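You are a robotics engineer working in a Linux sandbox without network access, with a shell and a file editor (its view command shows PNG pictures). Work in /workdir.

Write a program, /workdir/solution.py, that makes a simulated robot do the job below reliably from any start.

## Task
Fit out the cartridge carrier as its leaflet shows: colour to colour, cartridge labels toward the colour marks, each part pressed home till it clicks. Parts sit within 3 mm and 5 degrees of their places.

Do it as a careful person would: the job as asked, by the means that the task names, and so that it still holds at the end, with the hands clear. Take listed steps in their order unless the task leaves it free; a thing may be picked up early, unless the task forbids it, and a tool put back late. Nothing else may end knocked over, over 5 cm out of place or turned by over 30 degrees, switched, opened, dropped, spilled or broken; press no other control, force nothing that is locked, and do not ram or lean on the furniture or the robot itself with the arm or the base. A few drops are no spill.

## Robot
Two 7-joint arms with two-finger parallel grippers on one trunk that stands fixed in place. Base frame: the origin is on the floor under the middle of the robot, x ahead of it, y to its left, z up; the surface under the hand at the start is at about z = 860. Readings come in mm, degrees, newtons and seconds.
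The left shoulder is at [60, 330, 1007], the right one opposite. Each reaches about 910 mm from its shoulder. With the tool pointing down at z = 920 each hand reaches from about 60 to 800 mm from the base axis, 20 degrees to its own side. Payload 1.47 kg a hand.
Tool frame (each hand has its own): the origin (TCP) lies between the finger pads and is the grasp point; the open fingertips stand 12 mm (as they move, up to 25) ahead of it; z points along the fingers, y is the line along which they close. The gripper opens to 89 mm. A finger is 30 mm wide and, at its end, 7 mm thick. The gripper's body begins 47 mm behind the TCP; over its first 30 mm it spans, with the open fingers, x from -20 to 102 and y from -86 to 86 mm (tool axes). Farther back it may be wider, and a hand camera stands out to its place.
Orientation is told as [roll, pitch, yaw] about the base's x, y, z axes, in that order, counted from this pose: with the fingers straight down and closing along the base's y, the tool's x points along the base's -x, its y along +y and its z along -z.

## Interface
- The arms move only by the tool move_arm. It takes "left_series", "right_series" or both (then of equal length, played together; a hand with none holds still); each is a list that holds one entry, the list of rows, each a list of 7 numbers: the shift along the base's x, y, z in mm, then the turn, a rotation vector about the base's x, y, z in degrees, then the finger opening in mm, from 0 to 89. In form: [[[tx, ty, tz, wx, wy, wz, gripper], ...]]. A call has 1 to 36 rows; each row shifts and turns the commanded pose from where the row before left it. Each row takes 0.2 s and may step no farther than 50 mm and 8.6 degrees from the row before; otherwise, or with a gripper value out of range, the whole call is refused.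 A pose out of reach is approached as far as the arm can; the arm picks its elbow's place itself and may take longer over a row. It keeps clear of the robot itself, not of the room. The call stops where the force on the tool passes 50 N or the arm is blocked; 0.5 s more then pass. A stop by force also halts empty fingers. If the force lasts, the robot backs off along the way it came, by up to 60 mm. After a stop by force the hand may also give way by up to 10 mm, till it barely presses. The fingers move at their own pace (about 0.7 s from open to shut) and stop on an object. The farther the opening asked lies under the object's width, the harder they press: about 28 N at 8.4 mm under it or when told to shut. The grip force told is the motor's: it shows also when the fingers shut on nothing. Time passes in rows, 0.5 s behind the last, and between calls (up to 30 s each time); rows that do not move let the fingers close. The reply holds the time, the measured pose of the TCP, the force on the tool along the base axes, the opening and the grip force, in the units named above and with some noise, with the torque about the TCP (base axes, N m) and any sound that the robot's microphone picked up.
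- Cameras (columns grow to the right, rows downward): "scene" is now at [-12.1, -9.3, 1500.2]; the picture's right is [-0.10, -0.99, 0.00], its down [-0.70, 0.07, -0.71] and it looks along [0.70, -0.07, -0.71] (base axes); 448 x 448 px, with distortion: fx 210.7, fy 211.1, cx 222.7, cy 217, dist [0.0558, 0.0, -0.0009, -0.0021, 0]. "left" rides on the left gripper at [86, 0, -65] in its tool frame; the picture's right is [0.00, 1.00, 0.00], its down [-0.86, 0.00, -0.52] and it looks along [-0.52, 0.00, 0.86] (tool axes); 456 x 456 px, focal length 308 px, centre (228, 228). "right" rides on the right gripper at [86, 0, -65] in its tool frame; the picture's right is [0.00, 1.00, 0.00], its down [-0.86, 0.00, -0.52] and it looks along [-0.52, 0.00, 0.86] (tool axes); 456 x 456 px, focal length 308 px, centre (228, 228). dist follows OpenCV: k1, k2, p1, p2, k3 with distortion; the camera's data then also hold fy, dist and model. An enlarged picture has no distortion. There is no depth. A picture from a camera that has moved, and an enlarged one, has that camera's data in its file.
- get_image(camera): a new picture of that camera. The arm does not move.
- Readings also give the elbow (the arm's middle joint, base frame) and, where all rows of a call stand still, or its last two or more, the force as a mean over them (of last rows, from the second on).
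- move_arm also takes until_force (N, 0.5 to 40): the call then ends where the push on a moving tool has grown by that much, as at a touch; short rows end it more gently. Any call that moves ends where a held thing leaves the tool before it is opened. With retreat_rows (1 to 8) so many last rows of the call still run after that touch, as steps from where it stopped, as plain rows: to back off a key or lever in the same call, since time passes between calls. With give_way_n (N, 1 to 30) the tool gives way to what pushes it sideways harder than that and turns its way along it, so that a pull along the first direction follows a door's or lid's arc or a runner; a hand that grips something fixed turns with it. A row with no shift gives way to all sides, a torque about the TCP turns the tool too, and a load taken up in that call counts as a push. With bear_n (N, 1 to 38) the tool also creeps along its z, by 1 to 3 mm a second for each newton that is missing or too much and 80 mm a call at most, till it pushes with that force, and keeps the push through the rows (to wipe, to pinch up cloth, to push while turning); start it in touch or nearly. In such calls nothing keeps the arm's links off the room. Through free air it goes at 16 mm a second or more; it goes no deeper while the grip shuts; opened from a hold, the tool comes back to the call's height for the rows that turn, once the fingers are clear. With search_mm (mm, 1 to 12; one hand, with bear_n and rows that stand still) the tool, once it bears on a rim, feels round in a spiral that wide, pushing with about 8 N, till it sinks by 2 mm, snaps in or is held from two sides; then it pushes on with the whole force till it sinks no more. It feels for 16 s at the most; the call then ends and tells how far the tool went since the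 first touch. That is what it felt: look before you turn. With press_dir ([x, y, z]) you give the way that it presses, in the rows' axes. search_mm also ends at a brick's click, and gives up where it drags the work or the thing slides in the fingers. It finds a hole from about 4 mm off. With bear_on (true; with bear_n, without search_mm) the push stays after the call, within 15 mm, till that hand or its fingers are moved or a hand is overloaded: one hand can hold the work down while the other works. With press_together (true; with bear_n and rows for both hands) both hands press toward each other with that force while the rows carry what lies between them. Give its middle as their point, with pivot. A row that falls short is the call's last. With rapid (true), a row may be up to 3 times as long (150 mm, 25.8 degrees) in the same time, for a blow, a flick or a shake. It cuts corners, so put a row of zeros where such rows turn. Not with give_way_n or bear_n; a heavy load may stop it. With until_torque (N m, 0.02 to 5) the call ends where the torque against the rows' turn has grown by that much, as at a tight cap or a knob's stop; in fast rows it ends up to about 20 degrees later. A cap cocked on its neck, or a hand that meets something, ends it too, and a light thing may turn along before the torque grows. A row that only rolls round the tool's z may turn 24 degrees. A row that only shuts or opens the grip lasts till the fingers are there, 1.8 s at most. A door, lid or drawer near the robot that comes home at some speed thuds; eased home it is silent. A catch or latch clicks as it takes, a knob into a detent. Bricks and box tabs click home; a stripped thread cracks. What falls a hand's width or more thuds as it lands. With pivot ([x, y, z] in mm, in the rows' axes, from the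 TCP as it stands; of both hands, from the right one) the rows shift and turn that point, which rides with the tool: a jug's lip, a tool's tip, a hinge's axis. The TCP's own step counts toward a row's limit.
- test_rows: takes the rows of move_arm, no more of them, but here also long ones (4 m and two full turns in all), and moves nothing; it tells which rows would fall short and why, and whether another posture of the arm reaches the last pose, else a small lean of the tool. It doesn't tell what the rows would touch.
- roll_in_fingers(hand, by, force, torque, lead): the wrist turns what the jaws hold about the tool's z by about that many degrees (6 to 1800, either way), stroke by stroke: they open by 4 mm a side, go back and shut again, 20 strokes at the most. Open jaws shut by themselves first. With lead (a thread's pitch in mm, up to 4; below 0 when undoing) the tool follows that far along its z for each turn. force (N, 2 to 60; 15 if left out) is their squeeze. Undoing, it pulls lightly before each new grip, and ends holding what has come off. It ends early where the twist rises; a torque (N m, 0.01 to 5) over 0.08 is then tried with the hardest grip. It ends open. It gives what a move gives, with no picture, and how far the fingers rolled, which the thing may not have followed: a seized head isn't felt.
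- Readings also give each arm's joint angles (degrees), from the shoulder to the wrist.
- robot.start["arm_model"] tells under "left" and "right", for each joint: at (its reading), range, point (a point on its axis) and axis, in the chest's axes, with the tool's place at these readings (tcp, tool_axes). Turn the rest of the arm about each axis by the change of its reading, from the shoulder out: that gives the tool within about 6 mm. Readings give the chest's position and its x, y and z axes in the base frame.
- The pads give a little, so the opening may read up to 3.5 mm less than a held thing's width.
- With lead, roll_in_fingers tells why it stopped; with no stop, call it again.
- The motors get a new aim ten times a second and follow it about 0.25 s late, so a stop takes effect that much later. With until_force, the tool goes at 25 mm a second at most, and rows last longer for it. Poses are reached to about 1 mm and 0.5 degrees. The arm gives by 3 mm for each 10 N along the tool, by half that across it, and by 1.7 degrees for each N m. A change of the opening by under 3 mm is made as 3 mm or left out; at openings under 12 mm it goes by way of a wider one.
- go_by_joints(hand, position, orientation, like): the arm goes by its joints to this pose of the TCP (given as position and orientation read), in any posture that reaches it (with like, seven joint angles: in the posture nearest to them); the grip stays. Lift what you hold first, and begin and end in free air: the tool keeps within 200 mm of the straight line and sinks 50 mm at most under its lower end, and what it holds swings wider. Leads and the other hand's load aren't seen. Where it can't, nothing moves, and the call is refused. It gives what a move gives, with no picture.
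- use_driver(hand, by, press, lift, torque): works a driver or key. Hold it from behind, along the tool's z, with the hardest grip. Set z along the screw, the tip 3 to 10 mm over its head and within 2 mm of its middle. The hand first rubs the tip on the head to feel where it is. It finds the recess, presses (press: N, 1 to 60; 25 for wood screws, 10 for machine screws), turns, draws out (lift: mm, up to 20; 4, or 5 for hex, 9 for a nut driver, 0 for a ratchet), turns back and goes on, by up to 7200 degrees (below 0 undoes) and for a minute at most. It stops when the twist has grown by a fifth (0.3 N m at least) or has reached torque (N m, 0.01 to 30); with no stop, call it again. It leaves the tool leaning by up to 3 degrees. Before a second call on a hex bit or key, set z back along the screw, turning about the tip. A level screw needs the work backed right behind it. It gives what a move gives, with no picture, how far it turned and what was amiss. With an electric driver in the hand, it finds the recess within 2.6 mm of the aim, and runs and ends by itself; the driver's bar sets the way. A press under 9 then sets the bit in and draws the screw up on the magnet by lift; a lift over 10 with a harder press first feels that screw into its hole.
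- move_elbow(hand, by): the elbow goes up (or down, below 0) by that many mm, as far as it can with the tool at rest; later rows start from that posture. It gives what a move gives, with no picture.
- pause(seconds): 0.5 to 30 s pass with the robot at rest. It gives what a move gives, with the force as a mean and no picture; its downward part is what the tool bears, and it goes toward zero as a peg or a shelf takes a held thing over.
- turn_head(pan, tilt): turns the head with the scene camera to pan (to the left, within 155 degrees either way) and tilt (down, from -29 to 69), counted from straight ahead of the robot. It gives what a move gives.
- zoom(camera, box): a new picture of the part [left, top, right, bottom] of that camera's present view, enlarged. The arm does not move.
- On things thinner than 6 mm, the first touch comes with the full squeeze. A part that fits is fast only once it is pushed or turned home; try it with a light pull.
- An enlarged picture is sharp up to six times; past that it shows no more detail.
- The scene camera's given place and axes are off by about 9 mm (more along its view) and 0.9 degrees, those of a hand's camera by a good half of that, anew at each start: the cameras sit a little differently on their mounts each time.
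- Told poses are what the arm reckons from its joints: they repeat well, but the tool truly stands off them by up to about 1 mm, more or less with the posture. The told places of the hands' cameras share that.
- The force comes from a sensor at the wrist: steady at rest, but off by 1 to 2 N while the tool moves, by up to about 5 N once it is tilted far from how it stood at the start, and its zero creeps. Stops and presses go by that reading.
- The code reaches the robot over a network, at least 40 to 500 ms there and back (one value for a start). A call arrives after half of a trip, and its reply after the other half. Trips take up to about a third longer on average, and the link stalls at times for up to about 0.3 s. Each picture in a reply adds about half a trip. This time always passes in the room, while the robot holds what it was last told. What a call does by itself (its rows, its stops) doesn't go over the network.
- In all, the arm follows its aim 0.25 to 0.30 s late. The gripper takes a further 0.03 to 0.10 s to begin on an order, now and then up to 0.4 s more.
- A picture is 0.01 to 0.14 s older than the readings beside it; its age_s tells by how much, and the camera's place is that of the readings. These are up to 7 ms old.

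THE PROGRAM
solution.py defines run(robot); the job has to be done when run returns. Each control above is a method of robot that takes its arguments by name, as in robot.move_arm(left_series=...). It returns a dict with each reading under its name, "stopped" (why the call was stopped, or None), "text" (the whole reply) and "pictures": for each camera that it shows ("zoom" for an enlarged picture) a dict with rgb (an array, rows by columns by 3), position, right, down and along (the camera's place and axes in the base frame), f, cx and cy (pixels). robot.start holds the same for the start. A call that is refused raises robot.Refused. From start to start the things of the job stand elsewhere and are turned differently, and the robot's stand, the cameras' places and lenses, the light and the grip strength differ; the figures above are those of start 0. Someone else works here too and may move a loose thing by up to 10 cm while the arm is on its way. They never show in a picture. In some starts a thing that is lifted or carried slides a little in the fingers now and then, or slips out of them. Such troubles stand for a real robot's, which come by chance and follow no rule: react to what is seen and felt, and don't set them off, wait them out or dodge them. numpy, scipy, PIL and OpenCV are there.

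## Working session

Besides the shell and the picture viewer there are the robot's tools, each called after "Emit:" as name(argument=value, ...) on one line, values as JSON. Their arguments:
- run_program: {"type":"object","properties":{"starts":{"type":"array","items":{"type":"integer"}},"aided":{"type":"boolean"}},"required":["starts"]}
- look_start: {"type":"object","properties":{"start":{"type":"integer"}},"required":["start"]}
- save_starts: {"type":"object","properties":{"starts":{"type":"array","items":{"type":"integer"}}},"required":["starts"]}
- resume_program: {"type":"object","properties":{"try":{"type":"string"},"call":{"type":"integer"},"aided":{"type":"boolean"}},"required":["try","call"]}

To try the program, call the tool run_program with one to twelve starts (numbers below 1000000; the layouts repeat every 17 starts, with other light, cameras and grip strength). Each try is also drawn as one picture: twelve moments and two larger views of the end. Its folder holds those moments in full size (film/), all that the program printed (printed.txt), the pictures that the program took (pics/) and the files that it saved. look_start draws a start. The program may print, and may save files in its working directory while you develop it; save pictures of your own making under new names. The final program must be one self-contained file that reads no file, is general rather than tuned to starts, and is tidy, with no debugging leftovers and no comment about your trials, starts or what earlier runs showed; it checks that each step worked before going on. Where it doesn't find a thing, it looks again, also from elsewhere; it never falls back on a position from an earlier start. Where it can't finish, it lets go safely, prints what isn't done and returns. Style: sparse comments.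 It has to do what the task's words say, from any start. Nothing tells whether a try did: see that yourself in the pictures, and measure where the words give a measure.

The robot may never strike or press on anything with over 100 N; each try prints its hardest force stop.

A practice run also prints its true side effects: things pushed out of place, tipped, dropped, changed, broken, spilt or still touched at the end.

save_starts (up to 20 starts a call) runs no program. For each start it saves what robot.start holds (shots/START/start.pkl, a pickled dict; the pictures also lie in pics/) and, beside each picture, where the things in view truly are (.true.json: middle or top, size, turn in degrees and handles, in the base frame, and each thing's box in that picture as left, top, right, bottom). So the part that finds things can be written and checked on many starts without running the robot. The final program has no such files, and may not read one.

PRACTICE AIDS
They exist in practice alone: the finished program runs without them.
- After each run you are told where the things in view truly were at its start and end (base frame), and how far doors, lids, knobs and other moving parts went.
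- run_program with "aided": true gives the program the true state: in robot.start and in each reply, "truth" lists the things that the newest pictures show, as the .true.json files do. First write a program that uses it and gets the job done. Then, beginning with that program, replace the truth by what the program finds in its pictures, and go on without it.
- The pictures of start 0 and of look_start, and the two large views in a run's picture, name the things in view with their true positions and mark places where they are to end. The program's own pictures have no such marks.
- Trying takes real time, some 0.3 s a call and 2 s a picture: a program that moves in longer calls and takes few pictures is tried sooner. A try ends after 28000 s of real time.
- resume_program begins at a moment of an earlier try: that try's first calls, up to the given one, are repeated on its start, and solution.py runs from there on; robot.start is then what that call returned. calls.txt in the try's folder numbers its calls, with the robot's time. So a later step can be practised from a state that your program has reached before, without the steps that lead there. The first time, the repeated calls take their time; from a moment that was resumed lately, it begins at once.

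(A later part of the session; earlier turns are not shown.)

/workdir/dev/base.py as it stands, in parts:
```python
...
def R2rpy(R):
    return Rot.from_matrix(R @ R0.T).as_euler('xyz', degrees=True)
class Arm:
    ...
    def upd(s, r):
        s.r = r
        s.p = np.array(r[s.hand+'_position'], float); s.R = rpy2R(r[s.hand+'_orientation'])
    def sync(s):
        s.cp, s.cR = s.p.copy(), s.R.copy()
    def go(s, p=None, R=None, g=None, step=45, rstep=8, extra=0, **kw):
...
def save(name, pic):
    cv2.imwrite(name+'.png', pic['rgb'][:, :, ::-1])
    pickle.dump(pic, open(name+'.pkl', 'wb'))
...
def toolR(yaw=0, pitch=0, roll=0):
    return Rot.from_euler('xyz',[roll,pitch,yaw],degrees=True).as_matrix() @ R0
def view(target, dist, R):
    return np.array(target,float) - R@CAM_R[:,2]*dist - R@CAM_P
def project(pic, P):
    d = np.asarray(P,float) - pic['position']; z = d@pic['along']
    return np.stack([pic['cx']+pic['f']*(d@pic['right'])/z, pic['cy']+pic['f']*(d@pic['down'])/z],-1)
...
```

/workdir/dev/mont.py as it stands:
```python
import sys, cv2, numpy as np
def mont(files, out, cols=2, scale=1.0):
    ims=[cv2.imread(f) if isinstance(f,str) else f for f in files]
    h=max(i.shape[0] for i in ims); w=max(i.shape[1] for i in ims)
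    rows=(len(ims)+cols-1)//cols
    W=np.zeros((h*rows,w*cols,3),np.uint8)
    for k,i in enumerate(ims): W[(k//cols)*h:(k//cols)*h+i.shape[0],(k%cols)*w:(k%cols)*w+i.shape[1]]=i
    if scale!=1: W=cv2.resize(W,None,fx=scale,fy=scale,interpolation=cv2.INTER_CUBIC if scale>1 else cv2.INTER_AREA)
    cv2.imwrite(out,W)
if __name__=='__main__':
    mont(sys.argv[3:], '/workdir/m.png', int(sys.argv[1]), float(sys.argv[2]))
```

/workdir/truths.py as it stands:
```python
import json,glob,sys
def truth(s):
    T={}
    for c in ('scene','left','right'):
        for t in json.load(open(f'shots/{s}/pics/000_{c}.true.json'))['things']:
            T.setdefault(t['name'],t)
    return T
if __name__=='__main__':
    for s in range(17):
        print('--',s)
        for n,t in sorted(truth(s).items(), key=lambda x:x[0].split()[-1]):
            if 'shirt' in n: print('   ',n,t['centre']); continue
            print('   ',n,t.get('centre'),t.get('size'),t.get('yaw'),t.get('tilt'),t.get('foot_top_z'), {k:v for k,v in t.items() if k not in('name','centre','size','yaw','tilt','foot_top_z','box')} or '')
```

View /workdir/m1.png

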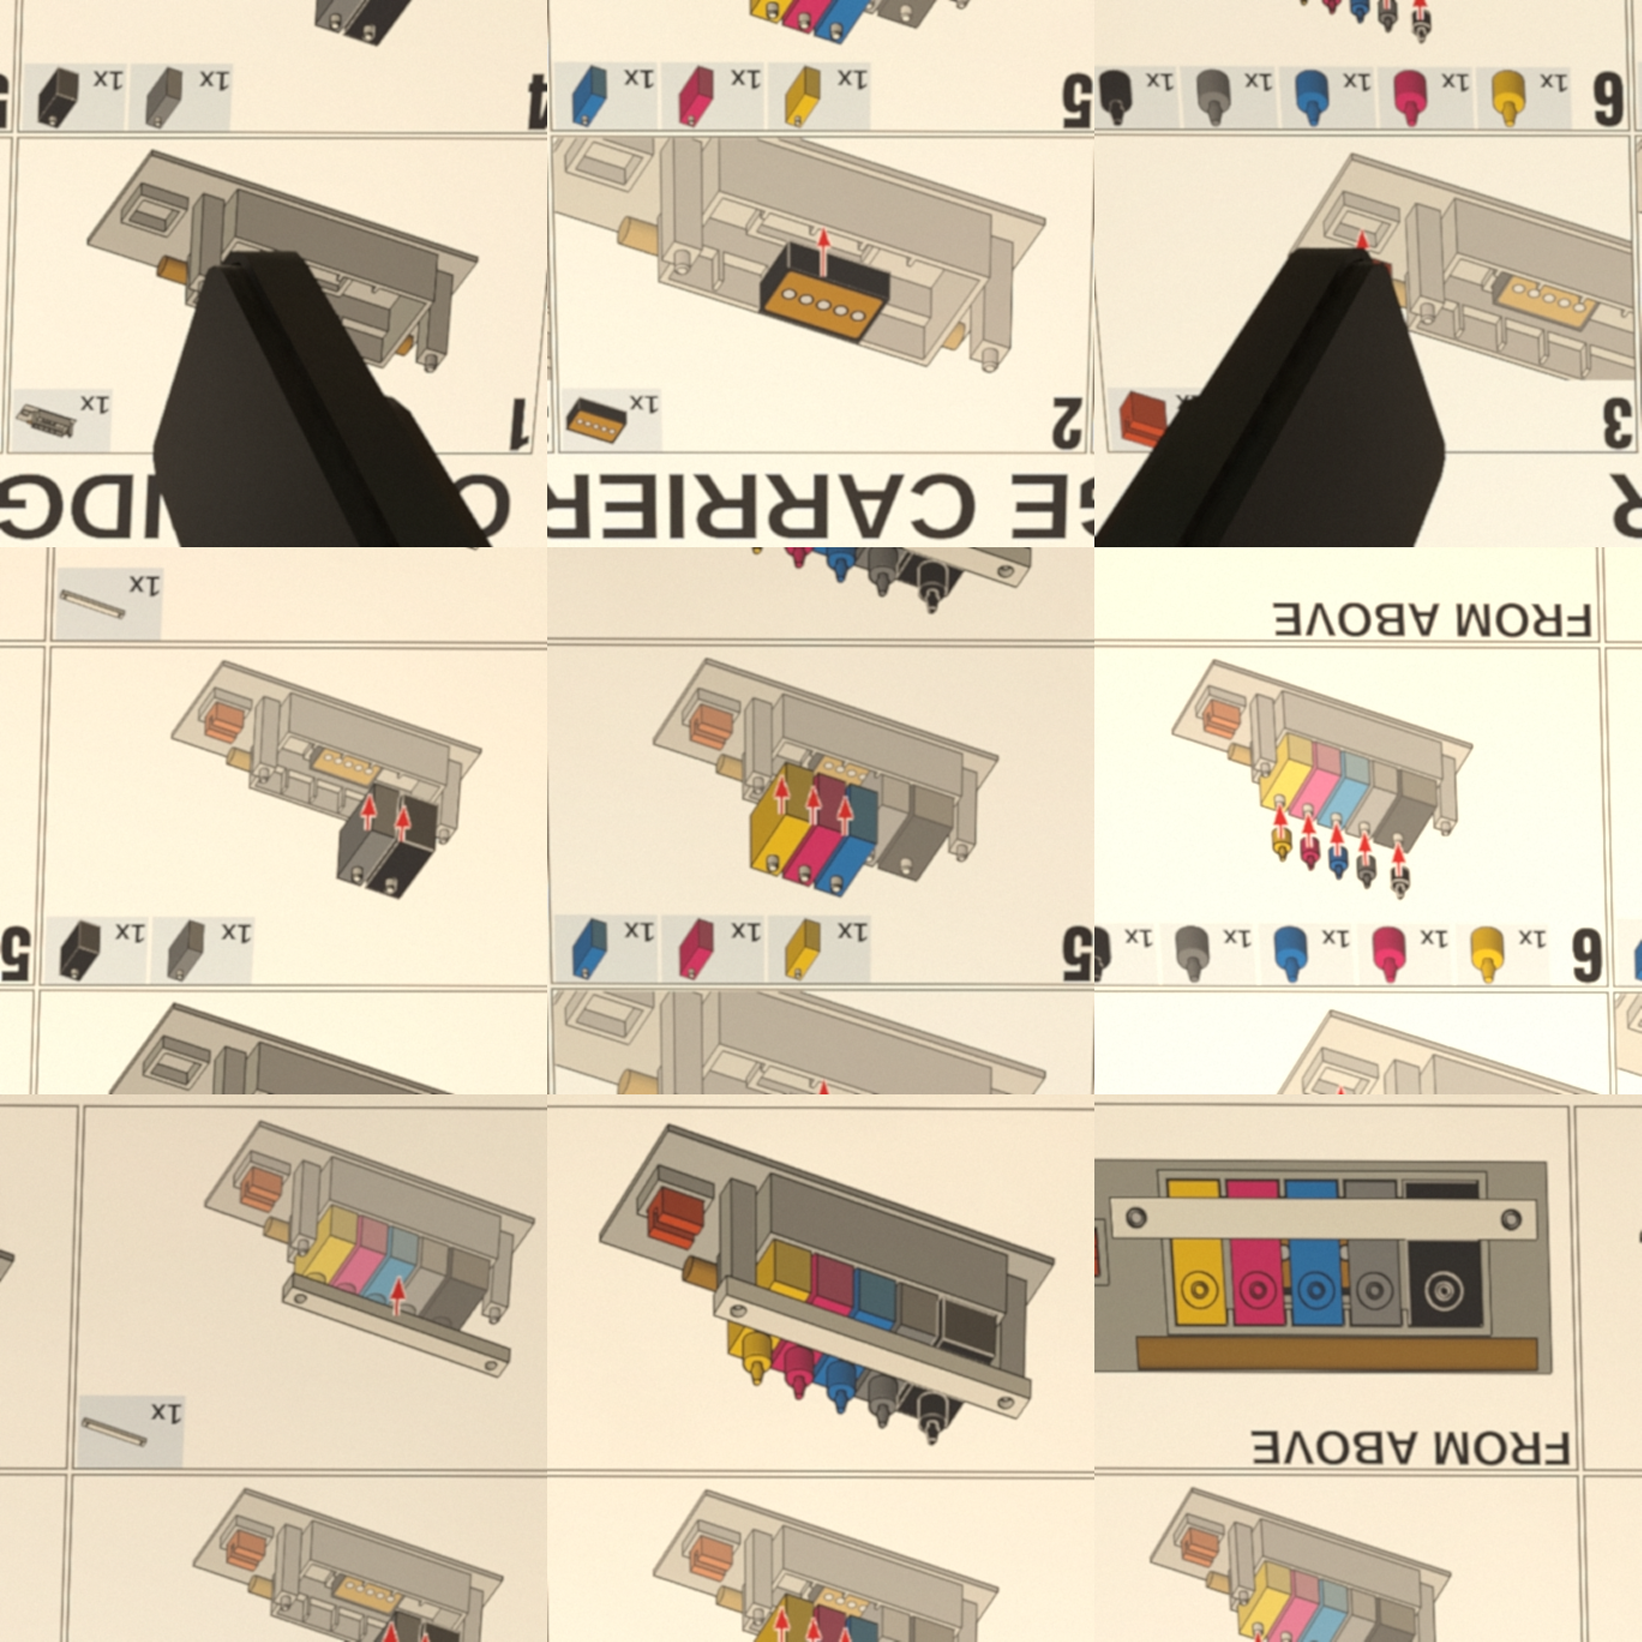

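View /workdir/m.png

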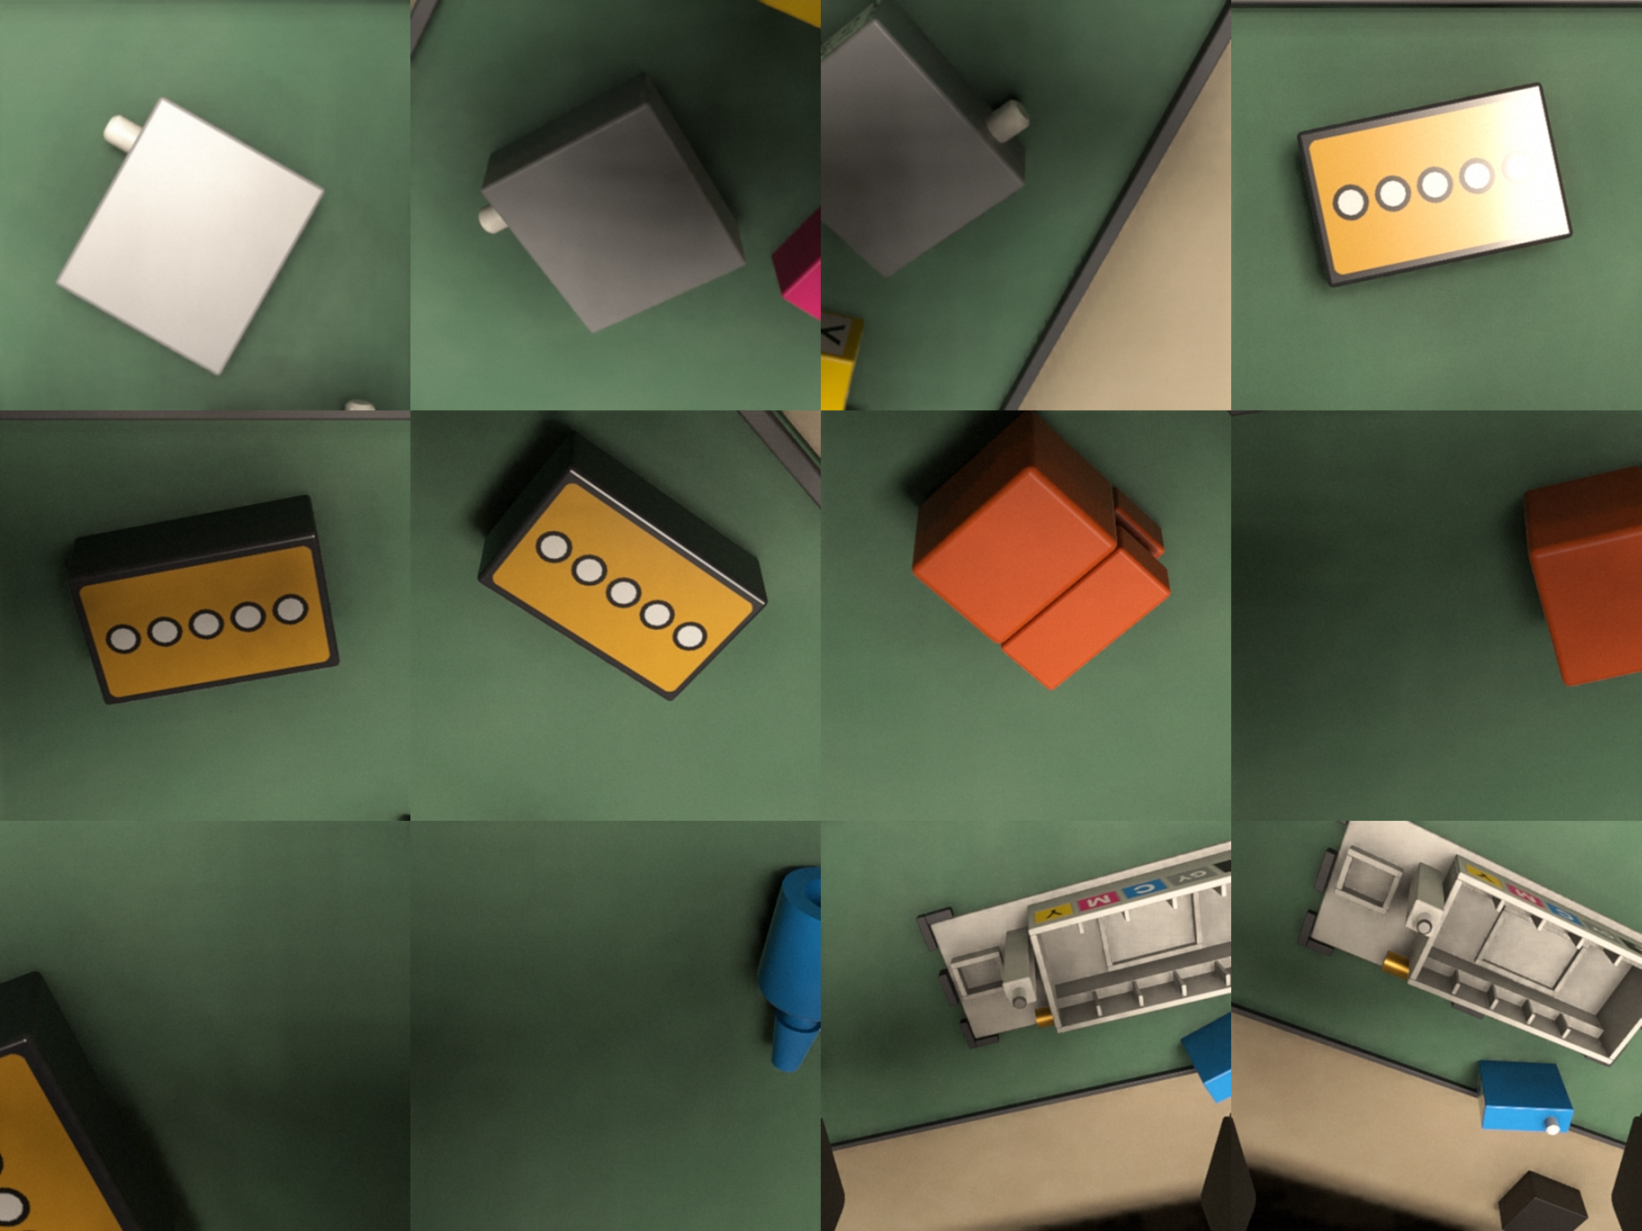

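```bash
cd /workdir
cat > dev/kin.py <<'E'
class Kin:
    def __init__(s, m, chest):
        s.at = np.radians(m['at']); s.lim = np.radians(m['range'])
        s.pt = np.array(m['point']) + chest
        s.ax = np.array(m['axis']); s.ax /= np.linalg.norm(s.ax, axis=1)[:, None]
        s.tcp = np.array(m['tcp']) + chest
        s.R = Rot.from_matrix(np.array(m['tool_axes']).T).as_matrix()
        s.K = np.array([np.cross(np.eye(3), a) for a in s.ax]); s.K2 = s.K @ s.K
    def fk(s, q):
        n = len(q); R = np.tile(np.eye(3), (n,1,1)); t = np.zeros((n,3)); P = np.zeros((n,7,3)); A = np.zeros((n,7,3))
        d = q - s.at; sn, cs = np.sin(d), 1-np.cos(d)
        for j in range(7):
            P[:,j] = R @ s.pt[j] + t; A[:,j] = R @ s.ax[j]
            R = R @ (np.eye(3) + sn[:,j,None,None]*s.K[j] + cs[:,j,None,None]*s.K2[j])
            t = P[:,j] - R @ s.pt[j]
        return R @ s.tcp + t, R @ s.R, P, A
    def ik(s, p, R, q, iters=40, pull=0.15):
        q = q.copy(); mid = s.lim.mean(1); half = (s.lim[:,1]-s.lim[:,0])/2
        for it in range(iters):
            pp, RR, P, A = s.fk(q)
            e = np.concatenate([(p-pp)/300, Rot.from_matrix(R @ RR.transpose(0,2,1)).as_rotvec()],1)
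            J = np.concatenate([np.cross(A, pp[:,None]-P)/300, A],2).transpose(0,2,1)
            Ji = J.transpose(0,2,1) @ np.linalg.inv(J @ J.transpose(0,2,1) + 2e-3*np.eye(6))
            z = -pull*((q-mid)/half)**5 * (it < iters-6)
            dq = (Ji @ (e - (J @ z[...,None])[...,0])[...,None])[...,0] + z
            dq *= np.minimum(1, 0.5/np.maximum(np.abs(dq).max(1),1e-9))[:,None]
            q = np.clip(q+dq, s.lim[:,0], s.lim[:,1])
        pp, RR, P, A = s.fk(q)
        err = np.linalg.norm(p-pp,axis=1) + 300*Rot.from_matrix(R @ RR.transpose(0,2,1)).magnitude()
        margin = np.degrees(np.minimum(q-s.lim[:,0], s.lim[:,1]-q).min(1))
        return q, err, margin, P
    def solve(s, p, R, n=60, seed=0):
        rng = np.random.default_rng(seed)
        q0 = rng.uniform(s.lim[:,0]*0.9, s.lim[:,1]*0.9, (n,7))
        q, err, m, P = s.ik(np.array(p,float), R, q0)
        ok = (err < 2) & (P[:,3,2] > 1050)
        i = np.argsort(-np.where(ok, m, -1))[:ok.sum()]
        return np.degrees(q[i]), m[i], P[i]
E
cat dev/base.py dev/kin.py > /tmp/k.py; cat >> /tmp/k.py <<'E'
import time
np.set_printoptions(suppress=True, precision=0, linewidth=200)
st=pickle.load(open('/workdir/shots/0/start.pkl','rb'))
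K={h:Kin(st['arm_model'][h], np.array(st['chest position'])) for h in ('left','right')}
if __name__=='__main__':
  k=K['right']
  p,R,P,A=k.fk(np.radians([[59.1, 34.0, -60.4, 66.9, 29.1, 94.2, -174.0],[127.3, -107.0, -41.0, 113.2, -88.7, 140.2, -175.9]])); print(p,[R2rpy(r) for r in R],P[:,3])
  for h,p in (('right',[621,-60,930]),('left',[621,-60,930]),('right',[380,-100,880]),('left',[380,0,880])):
    print(h,p)
    for pitch in (0,-45,45,-90):
      out=[]
      for yaw in range(-180,180,45):
        q,m,P=K[h].solve(p,toolR(yaw,pitch))
        out.append(f'{yaw}:{m[0]:.0f}' if len(m) else f'{yaw}:-')
      print('  pitch',pitch,out)
  for yaw in range(-180,180,45):
    q,m,P=K['right'].solve([621,-60,930],toolR(yaw,0)); print(yaw); print(np.c_[q,m,P[:,3]][[0,len(m)//2,-1]])
E
time python3 /tmp/k.py
```

```text
[[ 601. -115. 1080.]
 [ 502. -352.  981.]] [array([-0.,  0., -0.]), array([-0., -1., 49.])] [[ 194. -194. 1235.]
 [ 264. -541.  959.]]
right [621, -60, 930]
  pitch 0 ['-180:82', '-135:82', '-90:82', '-45:79', '0:44', '45:45', '90:74', '135:82']
  pitch -45 ['-180:-', '-135:-', '-90:-', '-45:87', '0:65', '45:64', '90:84', '135:44']
  pitch 45 ['-180:65', '-135:64', '-90:69', '-45:44', '0:-', '45:-', '90:-', '135:78']
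  pitch -90 ['-180:-', '-135:-', '-90:-', '-45:73', '0:47', '45:37', '90:73', '135:-']
left [621, -60, 930]
  pitch 0 ['-180:53', '-135:53', '-90:53', '-45:26', '0:47', '45:53', '90:53', '135:53']
  pitch -45 ['-180:-', '-135:-', '-90:85', '-45:69', '0:80', '45:66', '90:-', '135:-']
  pitch 45 ['-180:81', '-135:66', '-90:-', '-45:-', '0:-', '45:-', '90:78', '135:77']
  pitch -90 ['-180:-', '-135:-', '-90:67', '-45:37', '0:66', '45:53', '90:-', '135:-']
right [380, -100, 880]
  pitch 0 ['-180:46', '-135:47', '-90:44', '-45:43', '0:46', '45:47', '90:45', '135:45']
  pitch -45 ['-180:79', '-135:78', '-90:72', '-45:46', '0:38', '45:28', '90:45', '135:57']
  pitch 45 ['-180:38', '-135:25', '-90:48', '-45:53', '0:50', '45:44', '90:57', '135:42']
  pitch -90 ['-180:48', '-135:-', '-90:59', '-45:56', '0:22', '45:15', '90:34', '135:61']
left [380, 0, 880]
  pitch 0 ['-180:59', '-135:55', '-90:58', '-45:41', '0:56', '45:57', '90:58', '135:58']
  pitch -45 ['-180:83', '-135:64', '-90:48', '-45:38', '0:52', '45:66', '90:82', '135:68']
  pitch 45 ['-180:55', '-135:59', '-90:53', '-45:34', '0:54', '45:58', '90:54', '135:36']
  pitch -90 ['-180:-', '-135:68', '-90:37', '-45:21', '0:38', '45:69', '90:-', '135:-']
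-180
[[  31.   32.   -7.   79.    4.   69.   23.   82.  235. -233. 1228.]
 [ -17.   55.   72.   76.  -51.   84.   52.   63.  312. -353. 1164.]
 [ 163.  -79.  -77.   74.  -82.  105.   59.   12.  347. -366. 1076.]]
-135
[[  39.   33.  -18.   79.   11.   70.  -25.   82.  227. -216. 1225.]
 [  66.   50.  -65.   77.   45.   80.  -43.   68.  201. -132. 1179.]
 [ 162.  -78.  -78.   74.  -81.  105.   14.   13.  346. -366. 1078.]]
-90
[[  10.   34.   22.   79.  -12.   70.  -57.   82.  256. -275. 1224.]
 [  57.   40.  -46.   78.   29.   74.  -80.   78.  210. -169. 1207.]
 [ 163.  -57. -104.   76.  -55.   86.  -37.   12.  317. -357. 1155.]]
-45
[[  -2.   38.   39.   78.  -24.   72.  -96.   79.  272. -302. 1214.]
 [  43.   34.  -25.   79.   14.   70. -117.   58.  223. -206. 1223.]
 [ 163.  -79.  -77.   74.  -82.  105.  -76.   12.  347. -366. 1077.]]
0
[[ -18.   74.   97.   74.  -76.  100. -122.   44.  341. -368. 1096.]
 [ 161.  -66.  -92.   75.  -67.   94. -124.   14.  332. -367. 1122.]
 [-110.  -66.   93.   75.   66.   94.  175.    0.  201.  -95. 1123.]]
45
[[  70.   73.  -96.   74.   75.  100.  128.   45.  205.  -87. 1098.]
 [  46.   35.  -28.   79.   16.   70.  151.   24.  221. -201. 1221.]
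 [ -16.   53.   70.   76.  -49.   83. -174.    1.  309. -350. 1169.]]
90
[[  62.   44.  -55.   77.   36.   76.   96.   74.  205. -152. 1196.]
 [-116.  -46.  121.   77.   40.   78.   95.   54.  203. -143. 1189.]
 [ 164.  -84.  -70.   74.  -90.  111.  149.   11.  352. -361. 1055.]]
135
[[  22.   32.    5.   79.   -3.   69.   72.   82.  243. -251. 1228.]
 [ -15.   51.   67.   76.  -47.   82.   95.   67.  305. -347. 1174.]
 [ 163.  -81.  -75.   74.  -85.  107.  104.   12.  349. -365. 1068.]]
real	0m12.139s
user	0m11.330s
sys	0m0.429s
```

```bash
cd /workdir; cat >> dev/kin.py <<'E'
def goj(A, K, p, R):
    q, m, P = K.solve(p, R, n=30)
    cur = np.array(A.r[A.hand+'_joint angles'])
    cost = -np.minimum(m,45) + 0.1*np.abs(q-cur).max(1) - 0.1*np.minimum(P[:,3,2],1200)
    q = q[np.argmin(cost)]
    r = A.robot.go_by_joints(hand=A.hand, position=[float(v) for v in p], orientation=[float(v) for v in R2rpy(R)], like=[float(v) for v in q])
    A.upd(r); A.sync()
    print('goj', A.hand, np.round(p), A.p, A.r[A.hand+'_orientation'], q.round(), r[A.hand+'_joint angles'], r['stopped'], r['time'])
    return r
def snap(A, name, zf=1, c=(228,228), cam=None):
    cam = cam or A.hand
    h = 228/zf
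    if zf == 1: r = A.robot.get_image(camera=cam); pic = r['pictures'][cam]
    else:
        c = np.clip(c, h, 456-h); r = A.robot.zoom(camera=cam, box=[int(c[0]-h),int(c[1]-h),int(c[0]-h)+int(2*h),int(c[1]-h)+int(2*h)]); pic = r['pictures']['zoom']
    pic['read'] = {k:v for k,v in r.items() if k not in ('pictures','text')}; pic['cam'] = cam
    save(name, pic); return pic
E
cat dev/base.py dev/kin.py > solution.py; cat >> solution.py <<'E'
def run(robot):
    L, Rr = Arm(robot,'left'), Arm(robot,'right')
    K={h:Kin(robot.start['arm_model'][h], np.array(robot.start['chest position'])) for h in ('left','right')}
    goj(Rr,K['right'],[450,-200,1050],toolR(180))
    R = toolR(-90,-58.9)
    goj(L,K['left'],view([450,-200,1100],380,R),R)
    for yaw in (180,90):
        Rr.go(R=toolR(yaw))
        for g in (89,50,28,13,0):
            Rr.go(g=g, extra=4)
            print(g, Rr.r['right_width'], Rr.r['right_grip_force'])
            snap(L,f'g{yaw}_{g}',3.5, (228,210))
            if g in (89,13): snap(L,f'w{yaw}_{g}',1.2)
            if yaw==180: snap(Rr,f'f_{g}')
    L.go(L.p+[0,150,50])
    goj(L,K['left'],[350,350,1100],toolR(180))
    Rr.go(g=89)
    c=np.array([621,-115,890.])
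    for i,(yaw,pitch) in enumerate([(180,20),(180,0),(130,0),(90,0),(90,15),(30,0),(0,0),(-50,0),(-90,0),(-130,0)]):
        R=toolR(yaw,pitch)
        try: goj(Rr,K['right'],view(c,250,R),R)
        except Exception as e: print(e); continue
        snap(Rr,f'car{i}',1.6)
        pic=snap(Rr,f'ful{i}',1)
        for j,y in enumerate((-60,0,60)):
            snap(Rr,f'car{i}_{j}',3.5,project(pic,c+[0,y,0]))
E
```

```text
(no output)
```

Emit:
run_program(starts=[0], aided=true)

```text
start 0: the program ran to its end; ended at 72 s after 96 calls; force stops 0; side effects: none; picture: runs/005_start0/film.png
truly, at the start (base frame, mm): print head middle [509.0, -341.0, 874.0], turned 102.0 degrees; strip sensor middle [503.0, -237.0, 874.0], turned -176.0 degrees; black cartridge middle [803.0, 18.0, 873.0], turned -177.0 degrees; grey cartridge middle [532.0, 78.0, 875.0], turned 75.0 degrees; blue cartridge middle [694.0, -64.0, 892.0], turned 21.0 degrees; pink cartridge middle [599.0, 108.0, 875.0], turned 10.0 degrees; yellow cartridge middle [537.0, 169.0, 875.0], turned 22.0 degrees; black tube connector middle [640.0, -317.0, 872.0], turned -173.0 degrees; grey tube connector middle [689.0, -388.0, 872.0], turned 172.0 degrees; blue tube connector middle [580.0, -296.0, 872.0], turned -21.0 degrees; pink tube connector middle [455.0, -120.0, 866.0], turned -129.0 degrees; yellow tube connector middle [610.0, -378.0, 872.0], turned -180.0 degrees; clamp bar middle [518.0, -100.0, 872.0], turned -90.0 degrees; green job board middle [596.0, -100.0, 867.0], turned -90.0 degrees; carrier body middle [621.0, -115.0, 903.0], turned -90.0 degrees; teal t-shirt middle [608.0, 330.0, 882.0], its own corners (two of the hem, then the upper outer ends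) [[557.0, 307.0, 863.0], [612.0, 336.0, 862.0], [640.0, 268.0, 861.0], [564.0, 445.0, 861.0]], the middle of its top edge [653.0, 365.0, 862.0], 22% lying open
truly, at the end (base frame, mm): print head middle [509.0, -341.0, 874.0], turned 102.0 degrees; strip sensor middle [503.0, -237.0, 874.0], turned -176.0 degrees; black cartridge middle [803.0, 18.0, 873.0], turned -177.0 degrees; grey cartridge middle [532.0, 78.0, 875.0], turned 75.0 degrees; blue cartridge middle [694.0, -64.0, 892.0], turned 21.0 degrees; pink cartridge middle [599.0, 108.0, 875.0], turned 10.0 degrees; yellow cartridge middle [537.0, 169.0, 875.0], turned 22.0 degrees; grey tube connector middle [689.0, -388.0, 872.0], turned 172.0 degrees; blue tube connector middle [580.0, -296.0, 872.0], turned -21.0 degrees; pink tube connector middle [455.0, -120.0, 866.0], turned -129.0 degrees; clamp bar middle [518.0, -100.0, 872.0], turned -90.0 degrees; carrier body middle [621.0, -115.0, 903.0], turned -90.0 degrees; green job board middle [596.0, -100.0, 867.0], turned -90.0 degrees; cartridge carrier leaflet middle [880.0, 117.0, 1082.0], turned -90.0 degrees; reservoir set leaflet middle [881.0, -325.0, 1082.0], turned -90.0 degrees; teal t-shirt middle [608.0, 330.0, 882.0], its own corners (two of the hem, then the upper outer ends) [[557.0, 307.0, 863.0], [612.0, 336.0, 862.0], [640.0, 268.0, 861.0], [564.0, 445.0, 861.0]], the middle of its top edge [653.0, 365.0, 862.0], 22% lying open
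goj right [ 450 -200 1050] [ 449.7 -199.9 1050.7] [0.1, 0.0, 180.0] [ 121.   34. -120.  115.   30.   84.   -7.] [119.2, 36.0, -119.6, 115.2, 30.8, 85.3, -8.6] None 3.4
goj left [ 450.   80. 1140.] [ 449.7   79.9 1140.6] [0.1, -58.9, -90.2] [-78. -46.  56. 121.  91. 117.  71.] [-73.7, -41.7, 55.8, 120.8, 87.8, 112.0, 71.2] None 8.4
89 88.7 0.1
50 50.0 0.1
28 27.9 0.0
13 12.7 0.1
0 0.0 22.5
89 88.7 0.0
50 49.6 0.2
28 27.6 0.1
13 12.7 0.0
0 0.0 22.3
goj left [ 350  350 1100] [ 350.3  349.8 1099.8] [0.0, -0.1, 179.8] [  3. -36.  -5. 127.  -3.  89.  -1.] [2.7, -35.9, -4.4, 126.8, -2.6, 89.1, -1.0] None 38.9
goj right [ 611. -115. 1045.] [ 610.7 -115.  1045.2] [0.3, 20.1, -179.9] [ 77.  14. -59. 101.   6.  53.  18.] [74.9, 13.2, -56.1, 100.8, 4.4, 53.0, 19.1] None 42.6
goj right [ 664. -115. 1039.] [ 664.4 -114.8 1038.7] [0.0, 0.1, -179.9] [ 29.  40. -18.  50.  11.  92.  15.] [28.3, 39.6, -17.3, 50.2, 10.9, 91.4, 15.0] None 45.4
goj right [ 649. -148. 1039.] [ 648.8 -148.3 1039.1] [-0.3, 0.0, 129.9] [ 48.  40. -55.  62.  32.  92.  52.] [49.1, 40.5, -56.7, 62.9, 33.1, 91.5, 51.1] None 48.0
goj right [ 621. -158. 1039.] [ 620.6 -157.7 1038.6] [-0.1, 0.0, 89.9] [ 59.  37. -66.  74.  34.  89.  88.] [59.6, 36.8, -65.5, 74.4, 33.1, 88.5, 88.5] None 50.6
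goj right [ 621. -118. 1045.] [ 621.  -118.2 1045.3] [-0.3, 15.0, 89.9] [ 58.  47. -65.  57.  27.  98.  96.] [58.3, 46.6, -64.6, 57.7, 26.3, 97.6, 96.5] None 53.1
goj right [ 584. -137. 1039.] [ 583.3 -136.2 1039.3] [0.0, 0.1, 29.9] [ 75.  43. -85.  82.  43.  92. 144.] [74.8, 43.8, -85.1, 82.0, 43.6, 92.5, 144.0] None 55.9
goj right [ 578. -115. 1039.] [ 578.3 -115.8 1039.1] [0.2, -0.1, 0.0] [ -31.   46.   87.   81.  -46.   94. -130.] [-31.6, 44.1, 84.9, 81.4, -43.8, 92.4, -131.2] None 63.5
goj right [ 593.  -82. 1039.] [ 593.  -82. 1039.] [0.0, 0.2, -50.1] [ -9.  30.  49.  74. -22.  85. -92.] [-8.6, 29.8, 48.1, 74.5, -21.6, 85.0, -92.4] None 66.3
goj right [ 621.  -72. 1039.] [ 620.6  -72.1 1038.8] [-0.2, 0.2, -90.3] [ 19.  31.   8.  63.  -4.  86. -63.] [19.2, 30.9, 8.6, 63.4, -4.2, 86.1, -62.8] None 68.8
goj right [ 649.  -82. 1039.] [ 648.9  -81.4 1038.8] [-0.1, 0.0, -130.3] [ 35.  40. -24.  52.  15.  91. -34.] [34.2, 39.4, -22.4, 51.4, 14.1, 91.4, -32.8] None 71.2
```

```bash
cd /workdir/runs/005_start0; python3 ../../dev/mont.py 4 1 w180_89.png w180_13.png w90_89.png w90_13.png g180_89.png g180_13.png g90_89.png g90_13.png f_89.png f_50.png f_13.png g90_28.png
```

```text
(no output)
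```

View /workdir/m.png

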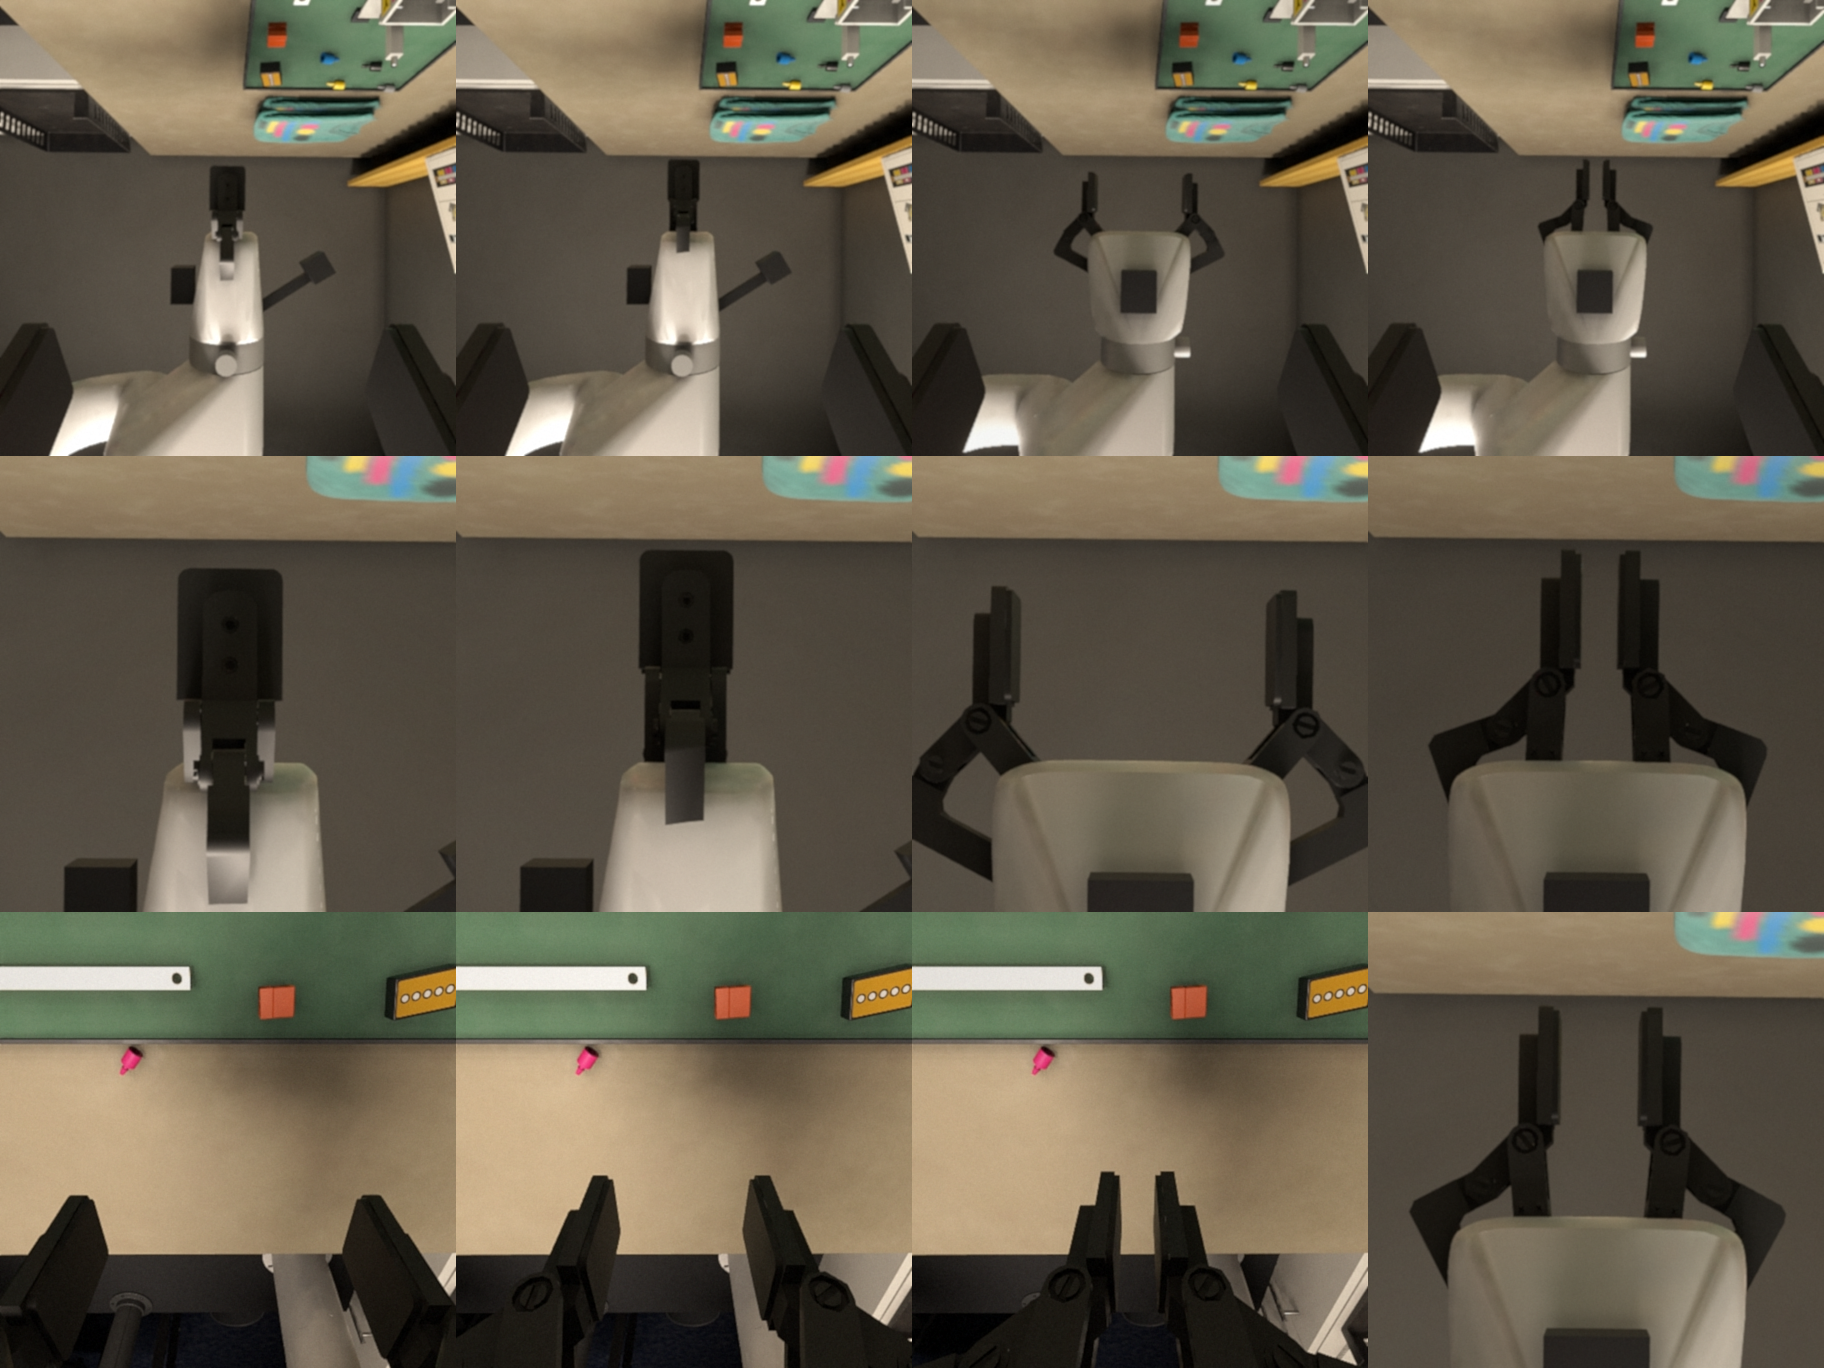

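```bash
cd /workdir
cd runs/005_start0; python3 ../../dev/mont.py 3 1.3 car0_2.png car0_1.png car0_0.png car6_0.png car6_1.png car6_2.png car4_0.png car4_1.png car8_1.png
```

```text
(no output)
```

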